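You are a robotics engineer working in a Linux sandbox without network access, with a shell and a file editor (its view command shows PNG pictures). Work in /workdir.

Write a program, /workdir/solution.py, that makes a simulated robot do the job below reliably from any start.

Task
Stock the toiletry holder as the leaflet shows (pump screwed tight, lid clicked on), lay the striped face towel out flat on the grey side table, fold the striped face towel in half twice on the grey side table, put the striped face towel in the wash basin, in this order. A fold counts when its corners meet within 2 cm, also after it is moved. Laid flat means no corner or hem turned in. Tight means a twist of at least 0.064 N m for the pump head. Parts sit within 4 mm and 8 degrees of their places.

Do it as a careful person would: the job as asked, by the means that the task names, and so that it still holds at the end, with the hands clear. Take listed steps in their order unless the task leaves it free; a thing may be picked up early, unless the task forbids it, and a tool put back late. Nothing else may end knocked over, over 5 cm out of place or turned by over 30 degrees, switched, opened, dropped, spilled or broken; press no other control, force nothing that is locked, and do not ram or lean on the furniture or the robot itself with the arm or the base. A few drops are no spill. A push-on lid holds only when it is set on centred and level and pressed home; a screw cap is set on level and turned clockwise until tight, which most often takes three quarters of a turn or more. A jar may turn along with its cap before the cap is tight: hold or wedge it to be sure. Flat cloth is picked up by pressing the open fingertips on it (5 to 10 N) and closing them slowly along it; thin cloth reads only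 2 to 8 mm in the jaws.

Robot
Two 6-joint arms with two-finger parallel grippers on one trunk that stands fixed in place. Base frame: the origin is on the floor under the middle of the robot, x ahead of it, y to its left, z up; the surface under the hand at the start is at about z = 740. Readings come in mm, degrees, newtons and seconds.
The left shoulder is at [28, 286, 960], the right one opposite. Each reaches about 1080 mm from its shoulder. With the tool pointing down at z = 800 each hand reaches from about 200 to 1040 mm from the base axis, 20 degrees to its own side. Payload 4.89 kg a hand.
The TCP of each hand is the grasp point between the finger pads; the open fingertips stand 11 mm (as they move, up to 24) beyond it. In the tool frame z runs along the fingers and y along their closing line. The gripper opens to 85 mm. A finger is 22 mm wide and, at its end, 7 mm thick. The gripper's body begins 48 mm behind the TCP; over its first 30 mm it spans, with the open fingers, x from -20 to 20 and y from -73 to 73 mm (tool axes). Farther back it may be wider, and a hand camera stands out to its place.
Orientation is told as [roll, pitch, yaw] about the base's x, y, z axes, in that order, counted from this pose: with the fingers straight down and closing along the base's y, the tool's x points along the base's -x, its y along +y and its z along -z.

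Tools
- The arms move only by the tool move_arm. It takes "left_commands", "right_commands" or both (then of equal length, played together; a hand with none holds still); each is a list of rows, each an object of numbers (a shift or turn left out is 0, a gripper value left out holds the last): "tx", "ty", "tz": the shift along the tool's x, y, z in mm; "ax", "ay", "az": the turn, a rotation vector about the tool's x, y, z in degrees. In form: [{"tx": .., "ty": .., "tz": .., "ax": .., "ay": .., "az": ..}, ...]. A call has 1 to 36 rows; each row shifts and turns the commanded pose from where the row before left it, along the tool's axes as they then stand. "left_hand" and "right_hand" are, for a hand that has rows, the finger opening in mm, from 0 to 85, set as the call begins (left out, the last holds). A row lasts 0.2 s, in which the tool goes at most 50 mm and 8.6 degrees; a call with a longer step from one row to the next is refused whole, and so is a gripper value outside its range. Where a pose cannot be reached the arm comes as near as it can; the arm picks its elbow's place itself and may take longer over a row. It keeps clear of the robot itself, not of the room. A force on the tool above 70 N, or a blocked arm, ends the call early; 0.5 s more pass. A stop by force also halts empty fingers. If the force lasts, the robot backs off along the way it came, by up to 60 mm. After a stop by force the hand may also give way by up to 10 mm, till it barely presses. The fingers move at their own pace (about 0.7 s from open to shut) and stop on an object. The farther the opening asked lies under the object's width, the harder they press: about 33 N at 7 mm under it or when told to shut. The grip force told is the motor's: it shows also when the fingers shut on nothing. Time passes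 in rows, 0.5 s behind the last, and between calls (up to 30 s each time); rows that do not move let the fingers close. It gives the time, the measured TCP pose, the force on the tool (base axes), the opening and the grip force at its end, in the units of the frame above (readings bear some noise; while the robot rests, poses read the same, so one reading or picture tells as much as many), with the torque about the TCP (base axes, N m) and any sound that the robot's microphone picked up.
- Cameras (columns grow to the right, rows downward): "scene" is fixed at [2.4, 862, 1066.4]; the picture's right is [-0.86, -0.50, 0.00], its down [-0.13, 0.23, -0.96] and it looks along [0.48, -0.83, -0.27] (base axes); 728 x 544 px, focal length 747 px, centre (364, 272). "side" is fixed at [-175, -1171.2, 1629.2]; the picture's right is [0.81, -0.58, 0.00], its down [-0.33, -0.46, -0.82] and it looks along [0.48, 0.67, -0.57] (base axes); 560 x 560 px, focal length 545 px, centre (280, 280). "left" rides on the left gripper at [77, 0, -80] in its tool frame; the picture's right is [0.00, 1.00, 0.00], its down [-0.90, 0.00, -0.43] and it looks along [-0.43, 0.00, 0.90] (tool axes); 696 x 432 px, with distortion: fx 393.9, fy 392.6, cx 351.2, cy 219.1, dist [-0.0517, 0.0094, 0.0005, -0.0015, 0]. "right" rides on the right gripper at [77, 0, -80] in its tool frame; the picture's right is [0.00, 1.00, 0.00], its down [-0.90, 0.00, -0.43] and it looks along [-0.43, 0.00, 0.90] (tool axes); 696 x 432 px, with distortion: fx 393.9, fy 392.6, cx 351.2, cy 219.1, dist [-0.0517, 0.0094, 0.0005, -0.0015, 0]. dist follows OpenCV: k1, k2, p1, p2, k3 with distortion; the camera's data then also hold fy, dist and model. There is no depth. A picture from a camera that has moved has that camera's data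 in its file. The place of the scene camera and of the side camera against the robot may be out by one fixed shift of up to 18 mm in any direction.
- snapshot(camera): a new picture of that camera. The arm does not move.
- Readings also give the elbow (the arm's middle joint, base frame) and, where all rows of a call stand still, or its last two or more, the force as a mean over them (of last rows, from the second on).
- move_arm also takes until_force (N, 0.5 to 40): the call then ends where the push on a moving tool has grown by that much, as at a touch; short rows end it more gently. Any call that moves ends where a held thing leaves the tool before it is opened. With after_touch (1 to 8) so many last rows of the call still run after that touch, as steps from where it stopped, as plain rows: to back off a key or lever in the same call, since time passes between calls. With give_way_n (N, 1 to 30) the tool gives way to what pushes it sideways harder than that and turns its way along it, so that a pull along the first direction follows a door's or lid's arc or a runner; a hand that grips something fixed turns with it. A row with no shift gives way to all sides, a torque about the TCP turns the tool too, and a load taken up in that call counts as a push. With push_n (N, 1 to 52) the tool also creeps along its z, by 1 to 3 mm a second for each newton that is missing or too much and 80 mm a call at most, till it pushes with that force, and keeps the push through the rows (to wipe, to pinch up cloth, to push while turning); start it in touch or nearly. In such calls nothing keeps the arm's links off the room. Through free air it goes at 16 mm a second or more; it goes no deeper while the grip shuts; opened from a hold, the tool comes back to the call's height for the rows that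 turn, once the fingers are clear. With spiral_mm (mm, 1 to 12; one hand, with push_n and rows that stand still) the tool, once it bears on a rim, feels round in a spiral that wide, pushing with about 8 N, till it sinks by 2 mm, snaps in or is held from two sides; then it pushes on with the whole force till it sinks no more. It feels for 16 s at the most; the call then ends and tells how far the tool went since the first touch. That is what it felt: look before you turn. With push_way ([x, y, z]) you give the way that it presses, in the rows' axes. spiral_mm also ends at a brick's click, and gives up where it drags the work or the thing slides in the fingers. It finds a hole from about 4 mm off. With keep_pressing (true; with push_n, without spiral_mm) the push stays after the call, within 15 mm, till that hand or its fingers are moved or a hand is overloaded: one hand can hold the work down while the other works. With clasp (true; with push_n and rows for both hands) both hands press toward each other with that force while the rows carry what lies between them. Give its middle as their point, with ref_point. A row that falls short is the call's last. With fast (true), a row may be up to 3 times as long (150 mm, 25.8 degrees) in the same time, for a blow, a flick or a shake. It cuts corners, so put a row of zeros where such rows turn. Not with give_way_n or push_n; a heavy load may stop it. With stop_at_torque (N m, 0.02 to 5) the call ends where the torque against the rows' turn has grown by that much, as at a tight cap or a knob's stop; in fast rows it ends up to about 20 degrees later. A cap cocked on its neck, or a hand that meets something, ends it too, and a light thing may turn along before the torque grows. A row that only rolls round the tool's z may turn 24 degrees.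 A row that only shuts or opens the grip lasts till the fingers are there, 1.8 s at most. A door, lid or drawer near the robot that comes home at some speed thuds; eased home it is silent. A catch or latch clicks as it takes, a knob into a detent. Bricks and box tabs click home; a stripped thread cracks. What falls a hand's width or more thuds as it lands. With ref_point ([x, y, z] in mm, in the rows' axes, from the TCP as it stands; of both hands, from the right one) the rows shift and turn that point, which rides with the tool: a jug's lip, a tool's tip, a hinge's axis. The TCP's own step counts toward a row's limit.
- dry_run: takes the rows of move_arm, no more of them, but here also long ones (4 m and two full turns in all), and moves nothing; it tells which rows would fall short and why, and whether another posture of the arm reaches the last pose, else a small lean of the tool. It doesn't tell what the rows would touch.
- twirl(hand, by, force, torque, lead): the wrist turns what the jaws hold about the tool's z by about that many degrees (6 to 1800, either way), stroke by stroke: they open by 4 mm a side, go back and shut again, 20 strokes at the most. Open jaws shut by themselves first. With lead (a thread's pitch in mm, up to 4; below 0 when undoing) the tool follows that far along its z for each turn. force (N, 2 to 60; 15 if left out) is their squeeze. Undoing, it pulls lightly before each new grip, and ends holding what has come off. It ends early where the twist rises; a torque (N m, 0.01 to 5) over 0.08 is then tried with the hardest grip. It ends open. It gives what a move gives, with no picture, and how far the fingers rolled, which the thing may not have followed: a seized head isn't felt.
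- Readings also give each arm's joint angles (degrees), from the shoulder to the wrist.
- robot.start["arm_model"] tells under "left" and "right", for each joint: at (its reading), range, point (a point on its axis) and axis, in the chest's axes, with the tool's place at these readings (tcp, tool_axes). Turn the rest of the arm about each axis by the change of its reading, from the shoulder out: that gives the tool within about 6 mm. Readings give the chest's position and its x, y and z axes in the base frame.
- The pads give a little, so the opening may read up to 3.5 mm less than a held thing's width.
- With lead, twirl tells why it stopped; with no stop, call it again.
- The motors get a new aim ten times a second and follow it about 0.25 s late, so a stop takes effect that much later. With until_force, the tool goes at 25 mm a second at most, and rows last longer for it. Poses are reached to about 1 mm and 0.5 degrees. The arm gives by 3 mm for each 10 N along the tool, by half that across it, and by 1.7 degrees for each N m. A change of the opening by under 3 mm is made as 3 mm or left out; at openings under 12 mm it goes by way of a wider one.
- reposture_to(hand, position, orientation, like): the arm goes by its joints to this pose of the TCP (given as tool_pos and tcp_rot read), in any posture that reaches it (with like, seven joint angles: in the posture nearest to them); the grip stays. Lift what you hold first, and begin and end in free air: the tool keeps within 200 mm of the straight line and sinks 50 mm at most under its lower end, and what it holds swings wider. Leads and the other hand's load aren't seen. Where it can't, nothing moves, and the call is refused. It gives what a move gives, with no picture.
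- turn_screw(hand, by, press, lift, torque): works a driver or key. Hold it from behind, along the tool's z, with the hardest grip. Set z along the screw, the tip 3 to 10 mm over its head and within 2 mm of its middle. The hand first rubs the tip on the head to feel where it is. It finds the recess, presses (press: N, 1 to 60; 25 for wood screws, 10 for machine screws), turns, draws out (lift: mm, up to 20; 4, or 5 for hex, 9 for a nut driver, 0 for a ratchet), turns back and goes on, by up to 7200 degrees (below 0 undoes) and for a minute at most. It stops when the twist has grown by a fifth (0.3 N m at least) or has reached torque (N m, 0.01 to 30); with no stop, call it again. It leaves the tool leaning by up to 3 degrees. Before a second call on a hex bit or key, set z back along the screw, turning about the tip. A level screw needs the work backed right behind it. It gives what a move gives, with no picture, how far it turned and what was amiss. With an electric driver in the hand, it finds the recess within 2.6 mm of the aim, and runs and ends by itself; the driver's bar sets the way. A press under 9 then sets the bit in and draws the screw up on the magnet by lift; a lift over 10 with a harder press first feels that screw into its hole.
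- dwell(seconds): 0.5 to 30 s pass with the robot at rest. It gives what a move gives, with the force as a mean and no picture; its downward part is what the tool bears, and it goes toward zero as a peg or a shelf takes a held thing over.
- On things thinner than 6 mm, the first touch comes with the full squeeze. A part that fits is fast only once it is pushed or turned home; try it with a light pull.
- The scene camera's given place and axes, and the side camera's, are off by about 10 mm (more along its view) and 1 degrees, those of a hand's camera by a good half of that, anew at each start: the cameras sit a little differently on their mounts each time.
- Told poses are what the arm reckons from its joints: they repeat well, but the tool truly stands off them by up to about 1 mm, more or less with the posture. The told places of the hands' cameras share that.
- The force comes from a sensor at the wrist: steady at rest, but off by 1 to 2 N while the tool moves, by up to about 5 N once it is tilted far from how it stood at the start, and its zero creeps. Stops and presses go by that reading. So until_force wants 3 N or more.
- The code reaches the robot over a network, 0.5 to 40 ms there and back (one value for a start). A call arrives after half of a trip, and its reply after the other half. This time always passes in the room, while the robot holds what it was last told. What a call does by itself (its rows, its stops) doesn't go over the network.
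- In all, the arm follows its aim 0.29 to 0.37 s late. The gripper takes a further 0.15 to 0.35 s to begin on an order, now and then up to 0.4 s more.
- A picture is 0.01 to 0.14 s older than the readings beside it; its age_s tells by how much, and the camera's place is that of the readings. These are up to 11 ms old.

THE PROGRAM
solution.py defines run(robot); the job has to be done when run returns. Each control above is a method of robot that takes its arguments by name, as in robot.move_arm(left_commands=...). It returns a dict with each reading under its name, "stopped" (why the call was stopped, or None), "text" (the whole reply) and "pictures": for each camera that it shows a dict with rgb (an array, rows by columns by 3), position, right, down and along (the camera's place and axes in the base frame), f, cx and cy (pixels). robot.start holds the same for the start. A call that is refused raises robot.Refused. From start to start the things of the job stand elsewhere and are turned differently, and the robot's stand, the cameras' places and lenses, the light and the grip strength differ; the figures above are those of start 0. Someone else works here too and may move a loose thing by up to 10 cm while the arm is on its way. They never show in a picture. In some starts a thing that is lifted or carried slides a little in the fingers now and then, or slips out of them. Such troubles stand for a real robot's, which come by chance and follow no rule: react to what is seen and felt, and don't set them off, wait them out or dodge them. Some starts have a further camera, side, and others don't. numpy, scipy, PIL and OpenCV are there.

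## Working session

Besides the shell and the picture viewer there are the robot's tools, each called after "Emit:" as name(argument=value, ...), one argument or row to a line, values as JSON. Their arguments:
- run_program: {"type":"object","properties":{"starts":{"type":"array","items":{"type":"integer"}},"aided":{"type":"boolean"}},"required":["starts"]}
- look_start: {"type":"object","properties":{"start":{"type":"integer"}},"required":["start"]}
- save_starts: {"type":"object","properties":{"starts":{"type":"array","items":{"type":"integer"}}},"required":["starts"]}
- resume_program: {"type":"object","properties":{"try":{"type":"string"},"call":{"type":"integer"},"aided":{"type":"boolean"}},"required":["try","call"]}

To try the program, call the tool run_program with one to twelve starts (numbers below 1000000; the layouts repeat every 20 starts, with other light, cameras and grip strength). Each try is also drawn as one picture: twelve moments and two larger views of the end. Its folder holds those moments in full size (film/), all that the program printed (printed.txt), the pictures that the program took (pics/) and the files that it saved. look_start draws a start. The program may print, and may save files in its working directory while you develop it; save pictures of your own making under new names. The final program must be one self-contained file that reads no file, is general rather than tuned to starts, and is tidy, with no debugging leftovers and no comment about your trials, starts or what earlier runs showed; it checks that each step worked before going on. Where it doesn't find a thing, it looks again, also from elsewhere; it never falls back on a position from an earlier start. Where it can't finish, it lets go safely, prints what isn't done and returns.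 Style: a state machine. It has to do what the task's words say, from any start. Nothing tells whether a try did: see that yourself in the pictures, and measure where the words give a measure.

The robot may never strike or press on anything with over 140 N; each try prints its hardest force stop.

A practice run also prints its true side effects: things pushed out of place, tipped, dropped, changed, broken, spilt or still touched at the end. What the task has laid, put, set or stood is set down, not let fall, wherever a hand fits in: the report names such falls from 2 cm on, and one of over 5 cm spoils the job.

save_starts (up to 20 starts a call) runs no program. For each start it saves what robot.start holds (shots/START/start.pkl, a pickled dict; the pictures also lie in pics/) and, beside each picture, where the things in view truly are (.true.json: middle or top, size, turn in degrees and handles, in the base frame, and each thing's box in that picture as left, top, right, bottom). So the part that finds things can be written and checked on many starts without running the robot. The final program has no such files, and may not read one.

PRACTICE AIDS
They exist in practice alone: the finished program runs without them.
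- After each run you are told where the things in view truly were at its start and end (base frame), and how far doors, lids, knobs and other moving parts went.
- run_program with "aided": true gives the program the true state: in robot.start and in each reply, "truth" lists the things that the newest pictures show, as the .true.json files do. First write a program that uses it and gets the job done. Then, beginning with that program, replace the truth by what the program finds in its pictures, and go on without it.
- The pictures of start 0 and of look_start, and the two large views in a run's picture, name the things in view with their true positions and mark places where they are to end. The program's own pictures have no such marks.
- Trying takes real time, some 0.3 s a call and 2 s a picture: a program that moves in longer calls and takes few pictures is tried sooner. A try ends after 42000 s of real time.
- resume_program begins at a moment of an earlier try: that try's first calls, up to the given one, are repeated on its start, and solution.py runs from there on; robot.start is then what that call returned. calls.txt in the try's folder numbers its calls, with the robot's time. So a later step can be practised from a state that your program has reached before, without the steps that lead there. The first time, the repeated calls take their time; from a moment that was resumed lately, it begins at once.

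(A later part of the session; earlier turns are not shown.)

```bash
cd /workdir && cat prog/55_scene.py prog/60_stock.py
```

```text
# ---------------------------------------------------------------------------------------------
# What is known about the table
# ---------------------------------------------------------------------------------------------

# How far a thing is expected to have turned about, and shifted along, three axes.
SLIDING = (0.03, 0.03, 5, 8, 8, 0.03)
ANYHOW = (10, 10, 10, 10, 10, 10)


def note(*words):
    print(*words)


class Scene:
    def __init__(self):
        self.table = self.board = None
        self.heaps = []
        self.poses = {}
        self.seated = {}  # each seated part's pose in its parent's frame
        self.fastened = set()

    def things(self, *without):
        return [(SHAPES[name], pose) for name, pose in self.poses.items() if name not in without]

    def bodies(self, *without):
        return Bodies(surroundings(self.table, self.board, self.heaps) + self.things(*without))

    def without_leaflet(self, view):
        """Blanks out the leaflet, whose paper and drawings have the colours of the things."""
        face = [(0, y, z) for y in np.linspace(-222, 222, 40) for z in np.linspace(0, 310, 30)]
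        view.blank(carry(self.poses['leaflet'], face))
        return view

    def centre(self):
        """The place to look at: between the holder and the parts that are still to go into it."""
        if 'holder' not in self.poses:
            return carry(self.table, (-140, 345, 15))
        holder = place_of(self.poses['holder'])
        loose = [place_of(self.poses[name]) for name in SEATS if name in self.poses and name not in self.seated]
        return (holder + np.mean(loose or [holder], 0)) / 2 + 20 * Z

    def riders(self, name):
        return [child for child in self.seated if SEATS[child].parent == name]

    def put(self, name, pose):
        """Notes a thing's pose; what is seated on it goes along."""
        self.poses[name] = pose
        if name in self.seated:
            self.seated[name] = inverse(self.poses[SEATS[name].parent]) @ pose
        for child in self.riders(name):
            self.put(child, pose @ self.seated[child])

    def forget(self, name):
        """Drops a loose part's pose, so that the next survey seeks it anew."""
        if name not in self.seated:
            del self.poses[name]

    def seat(self, name, pose):
        """Notes that a part is in its seat, turned about the seat's axis as in the pose."""
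        seat, parent = SEATS[name], self.poses[SEATS[name].parent]
        sunk = seat.travel * (name in self.fastened)
        self.seated[name] = shift(seat.offset - sunk * Z) @ turn(heading(parent[:3, :3].T @ pose[:3, 0]) * Z)
        self.put(name, parent @ self.seated[name])

    def agreement(self, name, pose, views, others):
        """The share of the thing's surface in sight that has its colour."""
        points = carry(pose, SHAPES[name].shell(-0.7, 200))
        seen, right = 0, 0
        for view in views:
            pixels = view.project(points)
            free = View.read(view.clear, pixels) > 0
            if others:
                free &= ~Bodies(others).hide(points, view.eye)
            seen += free.sum()
            right += View.read(colour_mask(view, COLOURS[name]).astype(np.uint8), pixels)[free].sum()
        return (right + 5) / (seen + 10)

    def borne_out(self, name, pose, share, views, others):
        """Whether enough of a thing's edges were found; if they are not many, it also has to have its colour."""
        return share > LEAST_SHARE[name] and (share > 0.6 or self.agreement(name, pose, views, others) > 0.3)

    def track(self, name, views):
        """Refines a thing's pose; says whether the pictures bear it out."""
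        if name not in self.poses:
            return False
        shape, before, others = SHAPES[name], self.poses[name], self.things(name)
        pose, share = fit(shape, before, views, others, (4, 2, 2), ANYHOW)
        if share < 1.5 * LEAST_SHARE[name]:
            pose, share = max((pose, share), fit(shape, before, views, others, (12, 6, 3, 2), ANYHOW), key=share_of)
        if self.riders(name):  # it is partly hidden, and keeps its tilt unless the pictures clearly say otherwise
            slid = fit(shape, before, views, others, (6, 3, 2), SLIDING, before[:3, :3])
            pose, share = slid if share_of(slid) > share - 0.04 else (pose, share)
        note('  track', name, round(share, 2), round(self.agreement(name, pose, views, others), 2) if share > 0 else 0, share > 0 and (place_of(pose) - place_of(self.poses[name])).round(1))
        if not self.borne_out(name, pose, share, views, others):
            return False
        self.put(name, pose)
        return True

    def sits(self, name, views):
        """Whether a part is down in its seat: the pictures show it neither perched on it nor gone."""
        shape, seat, others = SHAPES[name], self.poses[name], self.things(name)
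        level, share = fit(shape, seat, views, others, (4, 2, 2), SLIDING, seat[:3, :3])
        _, best = fit(shape, seat, views, others, (12, 6, 3, 2), ANYHOW)
        across = norm((carry(inverse(self.poses[SEATS[name].parent]), place_of(level)) - SEATS[name].offset)[:2])
        note('  sits', name, round(share, 2), round(best, 2), round(across, 1), round(self.agreement(name, level, views, others), 2))
        if best > share + 0.17 or share < LEAST_SHARE[name] and self.agreement(name, seat, views, others) < 0.3:
            return False
        if share > LEAST_SHARE[name] and across < 2.5:
            self.put(name, level)
        return share < 0.5 or across < 3.8

    def confirm(self, name, view, held=()):
        """Checks from close by that a thing is where it was, and splits a small difference."""
        shape, before, others = SHAPES[name], self.poses[name], self.things(name) + list(held)
        pose, share = fit(shape, before, [view], others, (12, 6, 4), SLIDING)
        if share == OUT_OF_SIGHT:
            return True
        old, new = (carry(place, shape.shell(0, 300)) for place in (before, pose))
        seen = View.read(view.clear, view.project(old)) > 0
        aside = np.sum(norm(np.cross(new - old, unit(old - view.eye))) * seen) / max(seen.sum(), 1)
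        way = place_of(pose) - place_of(before)
        note('  confirm', name, round(share, 2), round(self.agreement(name, before, [view], others), 2), round(aside, 1), way.round(1), turn_between(before, pose).round(1))
        if share < 0.35:
            return self.agreement(name, before, [view], others) > 0.35
        if norm(way) < 2.5:
            self.put(name, shift(way / 2) @ before @ turn(turn_between(before, pose) / 2))
        return aside < 4

    def locate(self, views, centre):
        """Finds the holder and all parts; returns the names of those that were not found."""
        views = [self.without_leaflet(view) for view in views]
        if not self.track('holder', views) and self.search(['holder'], views, centre):
            return ['holder']
        missing = []
        for name in reversed(SEATS):
            if name in self.seated and (self.riders(name) or self.sits(name, views)):
                continue
            self.seated.pop(name, None)
            if not self.track(name, views):
                self.poses.pop(name, None)
                missing.append(name)
        return self.search(missing, views, centre)

    def search(self, missing, views, centre):
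        """Seeks things near a place and in their seats; returns the names of those that were not found."""
        finder, lost = Finder(views, centre, 260) if missing else None, set(missing)
        for name in (name for name in COLOURS if name in missing):
            others = self.things(name, *(self.seated if name == 'holder' else ()))
            pose, share = finder.find(name, others)
            if share < LEAST_SHARE[name] + 0.08 and name != 'holder':
                pose, share = max((pose, share), finder.find(name, others, FRAME_TOP), key=share_of)
            note('  find', name, round(share, 2))
            if self.borne_out(name, pose, share, views, others):
                self.put(name, pose)
                lost.remove(name)
        for name, seat in SEATS.items():
            if name in self.seated or seat.parent not in self.poses:
                continue
            if name in lost:
                self.poses[name] = seat_poses(name, self.poses[seat.parent])[0]
                if self.track(name, views):
                    lost.remove(name)
                else:
                    del self.poses[name]
            if name in self.poses and self.near_seat(name):
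                self.seat(name, self.poses[name])
        return [name for name in missing if name in lost]

    def near_seat(self, name):
        seat, pose = SEATS[name], self.poses[name]
        seats = seat_poses(name, self.poses[seat.parent])
        offset = carry(inverse(seats[0]), place_of(pose))
        if seat.turns is ANY_TURN:
            angle = angle_between(seats[0][:3, 2], pose[:3, 2])
        else:
            angle = min(norm(turn_between(other, pose)) for other in seats)
        if norm(offset[:2]) < 20: note('  misfit', name, offset.round(1), round(angle, 1))
        slack = 2.5 if name in self.fastened else 1
        return (norm(offset[:2]) < 3.5 * slack and angle < 6.5 * slack
                and -4 * slack - seat.travel < offset[2] < max(3, seat.depth / 4) * slack)

# ---------------------------------------------------------------------------------------------
# The job, as a state machine: each state does one step and returns the next state
# ---------------------------------------------------------------------------------------------

PARKED = {'left': tool_pose((420, 520, 1100)), 'right': tool_pose((420, -520, 1100))}
ROUND_VIEWS = ((-90, 10), (0, -10), (0, 45), (90, 10))
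TIGHT = 0.105  # N m, well over what the task asks
LEAST_TURN = 150.0  # a pump that is tight sooner sits cocked on the neck
MOST_TAKES = 12  # of one part


def clicked(sounds):
    return 'snap' in sounds or 'click' in sounds


class Stocking:
    """The states that stock the holder, all with the left hand."""

    def __init__(self, robot):
        self.hands, self.scene = Hands(robot), Scene()
        self.arm = self.hands.arms['left']
        self.part = self.grasp = self.goal = self.origin = None
        self.holding = self.direct = False
        self.shunned, self.takes = [], collections.Counter()
        self.turned = 0.0

    def move(self, *poses, **options):
        """A move that nothing should stop."""
        stopped = self.hands.go(*poses, **options)
        if stopped:
            raise Setback(f'the hand was stopped: {stopped}')

    def fly(self, opening=85.0, **goals):
        """Moves empty hands between poses high above the things."""
        ways = {hand: self.hands.arms[hand].sweep(self.hands.pose(hand), goal, 4) for hand, goal in goals.items()}
        if self.hands.follow(ways, step=130, twist=24, rest=2, fast=True, opening=opening):
            raise Setback('a hand was stopped on its way')

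    def moving_points(self, opening=0.0):
        """Points all over the left hand and the part that it holds, in the tool's frame."""
        points = hand_points(round(max(self.hands.width(), opening) / 5) * 5)
        if self.holding:
            points = np.vstack([points, carry(inverse(self.grasp.tool), SHAPES[self.part].shell(0, 200))])
        return points

    def travel(self, goal, opening=None):
        """Brings the left hand, and the part that it holds, over everything in its way."""
        start, bodies = self.hands.pose(), self.scene.bodies(self.holding and self.part)
        points = self.moving_points(opening or 0)

        def gaps(pose):
            return vec(bodies.gaps(carry(pose, points)).min(), self.arm.wrist_gap(bodies, pose))

        wanted = np.minimum(np.minimum(gaps(start), gaps(goal)) - 2, 15)
        count = 2 + int(max(norm(place_of(goal) - place_of(start)) / 25, norm(turn_between(start, goal)) / 12))
        for level in [0, *(max(start[2, 3], goal[2, 3]) + np.arange(0, 200, 25))]:
            first, last = (raised(pose, max(level - pose[2, 3], 0)) for pose in (start, goal))
            way = self.arm.sweep(first, last, count)
            if all(np.all(gaps(pose) > wanted) for pose in way):
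                break
        way = [first] * int(first[2, 3] > start[2, 3] + 1) + way[1:-1:2] + [last] + [goal] * int(last[2, 3] > goal[2, 3] + 1)
        pace = {} if self.holding else {'step': 90, 'twist': 22, 'fast': True}
        self.move(*way, rest=2, opening=opening, **pace)
        if not self.hands.arrived(goal):
            raise Setback('the hand fell short of its goal')

    def rise(self, hand='left', height=960.0):
        pose = self.hands.pose(hand)
        if pose[2, 3] < height - 5:
            self.hands.go(raised(pose, height - pose[2, 3]), hand=hand)

    def look_round(self, centre, distance=370, stances=ROUND_VIEWS, hand='left'):
        views = []
        for yaw, pitch in stances[::-1] if self.hands.wrist(hand) > 0 else stances:
            poses = (viewpoint(centre, distance, yaw * part, pitch * part + 25 * (1 - part)) for part in (1, 0.6, 0.3, 0))
            pose = next((pose for pose in poses if self.hands.arms[hand].strain(pose) < math.inf), None)
            if pose is not None:
                self.fly(**{hand: pose})
                views.append(self.hands.snapshot(hand))
        return views

    def map_table(self):
        scene = self.scene
        self.fly(right=raised(self.hands.pose('right'), 40))
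        self.fly(right=PARKED['right'])
        views = self.look_round(vec(540, -20, TABLE_TOP), 480, [(-70, 10), (0, 10), (70, 10)])
        near_views = self.look_round(vec(470, 300, TABLE_TOP), 520, [(0, 25)])
        scene.table, _ = find_table(views + near_views)
        centre = scene.centre()
        near_views += self.look_round(centre)
        views += near_views
        self.hands.calibrate('left', views)
        scene.table, _ = find_table(views)
        scene.poses['leaflet'] = find_leaflet(views, scene.table)
        heaps = [(find_heap(views, scene.table, colour), height) for colour, height in ((GREEN, 112), (YELLOW, 70))]
        scene.heaps = [(*heap, height) for heap, height in heaps if heap]
        missing = scene.locate(near_views, centre)
        found = find_board(near_views, scene.table, scene.things())
        if found is None:
            raise Setback('the board was not found')
        scene.board, scene.poses['stand'] = found
        note('mapped', len(views), missing)
        return 'survey' if missing else self.choose_step()

    def survey(self):
        """Looks at all the parts; for any that is not to be seen, looks from other places too."""
        self.rise()
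        centre = self.scene.centre()
        views = self.look_round(centre)
        self.hands.calibrate('left', views)
        missing = self.scene.locate(views, centre)
        for x, y in ((-220, 380), (-140, 170), (-10, 345), (-200, -100)):
            if missing:
                centre = carry(self.scene.table, (x, y, 15))
                views = [self.scene.without_leaflet(view) for view in self.look_round(centre, 330)]
                missing = self.scene.search(missing, views, centre)
        if missing:
            raise Setback('not found: ' + ', '.join(missing))
        self.scene.fastened &= set(self.scene.seated)
        return self.choose_step()

    def choose_step(self):
        """The state for the leaflet's first step that is not done."""
        for name in SEATS:
            self.part = name
            if name not in self.scene.seated:
                return 'take'
            if SEATS[name].travel and name not in self.scene.fastened:
                return 'screw' if name == 'pump' else 'press'
        return 'map_towel'

    def plan_shift(self, name, useful):
        """Plans to move a part to a handy place on the board; says whether there is a way."""
        bodies, pose = self.scene.bodies(name), self.scene.poses[name]
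        picks = picks_of(self.arm, bodies, name, pose, HOLDS[name] + SHIFTING_HOLDS[name], self.shunned)
        picks = list(itertools.islice(picks, 40))
        for place in handy_places(bodies, name, pose, self.scene.board) if picks else ():
            goals = [place @ turn(roll * Z) for roll in (SEATS[name].turns if on_its_head(pose) else [0])]
            cost, grasp, goal = plan_move(self.arm, bodies, pose, picks, goals)
            if grasp and useful(goal):
                self.part, self.grasp, self.goal = name, grasp, goal
                note('shift', name, round(cost, 1), grasp.width, place_of(place), round(heading(place[:3, 2])))
                return True
        return False

    def plan(self):
        """Plans to bring the part to its seat; else to a handier place; else to clear its neighbour away."""
        scene, name = self.scene, self.part
        bodies, pose = scene.bodies(name), scene.poses[name]
        seats = seat_poses(name, scene.poses[SEATS[name].parent])

        def to_seat(start):
            picks = picks_of(self.arm, bodies, name, start, HOLDS[name], self.shunned)
            return plan_move(self.arm, bodies, start, picks, seats, STARTING_TURN * (name == 'pump'))

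        cost, self.grasp, self.goal = to_seat(pose)
        self.direct = not (cost > 11 and self.plan_shift(name, lambda place: to_seat(place)[0] < min(cost - 4, 13)))
        if self.grasp is None:
            self.direct = False
            in_the_way = (other for other in SEATS if other != name and other not in scene.seated and
                          any(picks_of(self.arm, scene.bodies(name, other), name, pose, HOLDS[name] + SHIFTING_HOLDS[name])))
            if not any(self.plan_shift(other, lambda place: norm(place_of(place) - place_of(pose)) > 110)
                       for other in in_the_way):
                self.scene.forget(name)
                raise Setback(f'there is no way to take the {name}')
        note('plan', self.part, round(cost, 1), self.direct, self.grasp.width, self.grasp.opening, round(lean(pose @ self.grasp.tool)), round(lean(self.goal @ self.grasp.tool)))

    def take(self):
        """Looks at the part from close by, closes the fingers on it and lifts it."""
        self.takes[self.part] += 1
        if self.takes[self.part] > MOST_TAKES:
            return 'stuck'
        self.plan()
        hands, scene, name, grasp = self.hands, self.scene, self.part, self.grasp
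        before = scene.poses[name]
        self.shunned.append(before @ grasp.tool)
        self.travel(backed(before @ grasp.tool, BACK_OFF), grasp.opening)
        if not scene.confirm(name, hands.snapshot()):
            self.shunned.pop()
            raise Setback(f'the {name} is not where it was')
        tool = scene.poses[name] @ grasp.tool
        self.move(backed(tool, 30))
        if hands.go(tool, step=5, until_force=6) and norm(place_of(hands.pose()) - place_of(tool)) > 2.5:
            raise Setback(f'the fingers met something on the way to the {name}')
        width = hands.grip(grasp.width - 8)
        note('  grip', width, hands.readings['left_grip_force'], hands.force(), carry(inverse(tool), place_of(hands.pose())))
        if not -4.5 < width - grasp.width < 3:
            scene.forget(name)
            raise Setback(f'the fingers did not close on the {name} as planned')
        self.origin, self.holding, hands.sounds = hands.pose(), True, ''
        scene.seated.pop(name, None)
        self.grasp = grasp._replace(tool=inverse(scene.poses.pop(name)) @ self.origin)
        self.lift()
        return 'bring' if self.direct else 'put_aside'

    def lift(self):
        """Lifts the held part, and away from the table's edge if that is near and the way is free."""
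        scene, start = self.scene, raised(self.origin, 15)
        bodies, points = scene.bodies(), self.moving_points()
        to_edge = np.min(TABLE_SIZE / 2 - np.abs(place_of(start) - place_of(scene.table))[:2])
        inward = unit((place_of(scene.board) - place_of(start)) * (1, 1, 0))
        for reach in np.linspace(max(120 - to_edge, 0), 0, 4):
            way = [shift(part * (reach * inward + (BACK_OFF - 15) * Z)) @ start for part in np.linspace(0, 1, 6)]
            if all(bodies.gaps(carry(pose, points)).min() > 8 for pose in way) and self.arm.strain(way[-1]) < math.inf:
                break
        self.move(start, way[-1], step=20, rest=1)

    def held_pose(self):
        return self.hands.pose() @ inverse(self.grasp.tool)

    def check_hold(self, view):
        """Sees whether the part has slid down in the fingers."""
        shape, tool, expected = SHAPES[self.part], view.tool, self.held_pose()
        others, across = self.scene.things(), tool[:3, 1]
        level = unit(np.cross(across, -Z))
        axes = np.column_stack([level, across, np.cross(level, across)])
        _, share = fit(shape, expected, [view], others, (10,), (0.03, 0.03, 0.3, 0.1, 0.2, 0.1), axes)
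        note('  hold', round(share, 2), self.hands.width())
        if share == OUT_OF_SIGHT or share > 0.55:
            return
        guesses = [shift(slide * axes[:, 2]) @ expected for slide in (2, 5, 8, 12)]
        pose, best = max((fit(shape, guess, [view], others, (14, 10), (0.03, 0.3, 0.3, 0.1, 0.2, 5), axes)
                          for guess in guesses), key=share_of)
        note('    moved?', round(best, 2), (axes.T @ expected[:3, :3] @ turn_between(expected, pose)).round(1), (axes.T @ (place_of(pose) - place_of(expected))).round(1))
        if best > max(share + 0.2, 0.6):
            self.grasp = self.grasp._replace(tool=inverse(pose) @ tool)

    def bring(self):
        """Carries the part over its seat, and makes sure of both."""
        hands, scene, name = self.hands, self.scene, self.part
        seat = SEATS[name]
        seated = inverse(scene.poses[seat.parent]) @ self.goal

        def over(height):
            return scene.poses[seat.parent] @ seated @ shift(height * Z) @ self.grasp.tool

        clear = seat.depth - SHAPES[name].low[2] + 18
        self.travel(over(clear))
        view = hands.snapshot()
        self.check_hold(view)
        if not scene.confirm('bottle' if name == 'pump' else 'holder', view, [(SHAPES[name], self.held_pose())]):
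            raise Setback('the holder is not where it was')
        if hands.go(over(clear), over(seat.depth + 5), step=5, until_force=5):
            raise Setback(f'the {name} met something above its seat')
        self.goal = scene.poses[seat.parent] @ seated
        return 'seat'

    def height_over_goal(self):
        return carry(inverse(self.goal), place_of(self.held_pose()))[2]

    def push(self, force, rows=3, **options):
        """Pushes the held part along its seat's axis."""
        way = self.hands.pose()[:3, :3].T @ -self.goal[:3, 2]
        return self.hands.send({'left': [STILL] * rows}, push_n=force, push_way=way.tolist(), **options)

    def seat(self):
        """Lowers the part into its seat, feeling round for it if the part stops on the rim."""
        hands, name = self.hands, self.part
        margin = max(3, SEATS[name].depth / 3)
        touched = hands.go(self.goal @ shift(-9 * Z) @ self.grasp.tool, step=2, until_force=4)
        note('  seat', bool(touched), round(self.height_over_goal(), 1), hands.force())
        if not touched:
            raise Setback(f'the {name} found no seat')
        perched = self.height_over_goal() > margin + 1.5
        if self.height_over_goal() > margin and name != 'soap':
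            self.push(8, spiral_mm=5)
            note('  spiral', round(self.height_over_goal(), 1), carry(inverse(self.goal), place_of(self.held_pose())), hands.force(), hands.readings['text'][:200])
            perched = self.height_over_goal() > margin + 1.5
            if perched:
                raise Setback(f'the {name} does not go into its seat')
        if name == 'lid' and clicked(hands.sounds):
            self.scene.fastened.add(name)
        if name == 'pump':
            self.turned = 0.0
            pump = self.held_pose() @ shift(-1.5 * Z)
            hands.go(*(pump @ turn(-STARTING_TURN * part * Z) @ self.grasp.tool for part in np.linspace(0, 1, 6)))
            note('  started', hands.force(), hands.moment(), hands.readings['stopped'])
        self.release()
        if not perched:
            self.scene.seat(name, self.scene.poses[name])
        self.shunned = []
        return 'survey'

    def release(self):
        if self.holding:
            self.scene.poses[self.part], self.holding = self.held_pose(), False
        self.hands.grip(self.grasp.width + 10)
        self.move(backed(self.hands.pose(), BACK_OFF), step=20)

    def set_down(self, tool):
        """Lowers the held part from above the tool's pose until it rests, and lets it go."""
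        self.move(raised(tool, 16), step=15)
        self.hands.go(raised(tool, -12), step=2.5, until_force=3.5)
        self.release()

    def put_aside(self):
        self.travel(raised(self.goal @ self.grasp.tool, 40))
        self.check_hold(self.hands.snapshot())
        self.set_down(self.goal @ self.grasp.tool)
        self.shunned = []
        return 'survey'

    def screw(self):
        """Turns the pump from above by half turns, so that its nozzle stays between the fingers.

        It counts as fastened when a second visit, with a fresh grip, finds it just as tight.
        """
        hands, scene = self.hands, self.scene
        holder = scene.poses['holder']
        axis = frame(holder[:3, :3], carry(scene.poses['bottle'], (0, 0, 77 + finger_reach(29))))
        home = axis @ tool_pose((0, 0, 0), 90 - heading(holder[:3, 0]))
        stroke = 210 - (120 - heading(scene.poses['pump'][:3, 1])) % 180
        start = home @ turn((180 - stroke) * Z)
        self.travel(backed(start, BACK_OFF), 52)
        if not scene.confirm('holder', hands.snapshot()):
            raise Setback('the holder is not where it was')
        if hands.go(start, step=5, until_force=6):
            raise Setback('the fingers met something on the way to the pump')
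        before, tight = self.turned, False
        while not tight and self.turned < 1300:
            self.move(*self.arm.sweep(hands.pose(), start, 4), twist=22, fast=True, rest=1)
            if not 25 < hands.grip(21) < 32:
                raise Setback('the fingers did not close on the collar of the pump')
            wrist = hands.wrist()
            tight = self.tighten(wrist - stroke, 4.0 if before or self.turned + stroke > 600 else 10.0)
            self.turned += wrist - hands.wrist()
            note('  stroke', round(self.turned), tight, carry(inverse(start), place_of(hands.pose())), hands.force(), hands.moment())
            hands.grip(52)
            start, stroke = home, 180
        self.move(backed(hands.pose(), BACK_OFF), step=20)
        on_thread = tight and self.turned > LEAST_TURN
        if on_thread and self.turned < before + 35:
            scene.fastened.add('pump')
        scene.seat('pump', scene.poses['pump'] @ turn((before - self.turned) * Z))
        return 'survey' if on_thread else 'take'

    def tighten(self, last_wrist, pace):
        """Turns the held collar until the wrist is at an angle; says whether it got tight on the way."""
        hands = self.hands
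        zero = hands.moment()[2]
        while hands.wrist() > last_wrist + 5:
            rows = [{'az': pace}] * math.ceil((hands.wrist() - last_wrist) / pace - 0.4)
            if hands.send({'left': rows}, push_n=5, stop_at_torque=0.08) is None:
                break
            twists = []
            while len(twists) < 2 or twists[-1] > 0.04 and len(twists) < 10:
                hands.send({'left': [{'az': 3.0}]})
                twists.append(hands.moment()[2] - zero)
                note('    step', hands.wrist(), round(twists[-1], 2))
                if sum(twists[-2:]) > 2 * TIGHT:
                    return True
        return False

    def press(self):
        """Presses the lid with the fingertips on both sides of its spout, until it is heard to click."""
        hands, scene = self.hands, self.scene
        self.goal = lid = scene.poses['lid']
        bodies = scene.bodies('lid', 'beaker')
        tools = [lid @ tool_pose((0, 0, 10.8 + finger_reach(33)), yaw) for yaw in ANY_TURN]
        tool = min(tools, key=lambda tool: pose_cost(self.arm, bodies, tool, 33, 33))
        self.travel(backed(tool, 45), 33)
        if not scene.confirm('lid', hands.snapshot()):
            raise Setback('the lid is not where it was')
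        self.move(backed(tool, 12))
        if not hands.go(backed(tool, -6), step=3, until_force=4):
            raise Setback('the fingers did not find the lid')
        for force in (12, 20, 30, 40, 50):
            if not clicked(hands.sounds):
                self.push(force, 4)
                note('  press', force, hands.force(), carry(inverse(tool), place_of(hands.pose())), hands.sounds)
        hands.go(backed(tool, 45), step=15, opening=38)
        if not clicked(hands.sounds):
            return 'take'
        scene.fastened.add('lid')
        scene.seat('lid', lid)
        return 'survey'

    def put_back(self):
        """After a setback: puts back what the hand still holds, and draws the hand away."""
        hands = self.hands
        if self.holding and hands.width() > self.grasp.width - 4.5:
            hands.go(raised(hands.pose(), 60), step=20)
            self.travel(raised(self.origin, 45))
            self.set_down(self.origin)
            self.scene.forget(self.part)
        elif hands.pose()[2, 3] < 950:
            self.holding = False
            hands.grip(hands.width() + 12)
            hands.go(backed(hands.pose(), 45), step=15)
        self.holding = False
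        return 'survey' if self.scene.board is not None else 'map_table'
```

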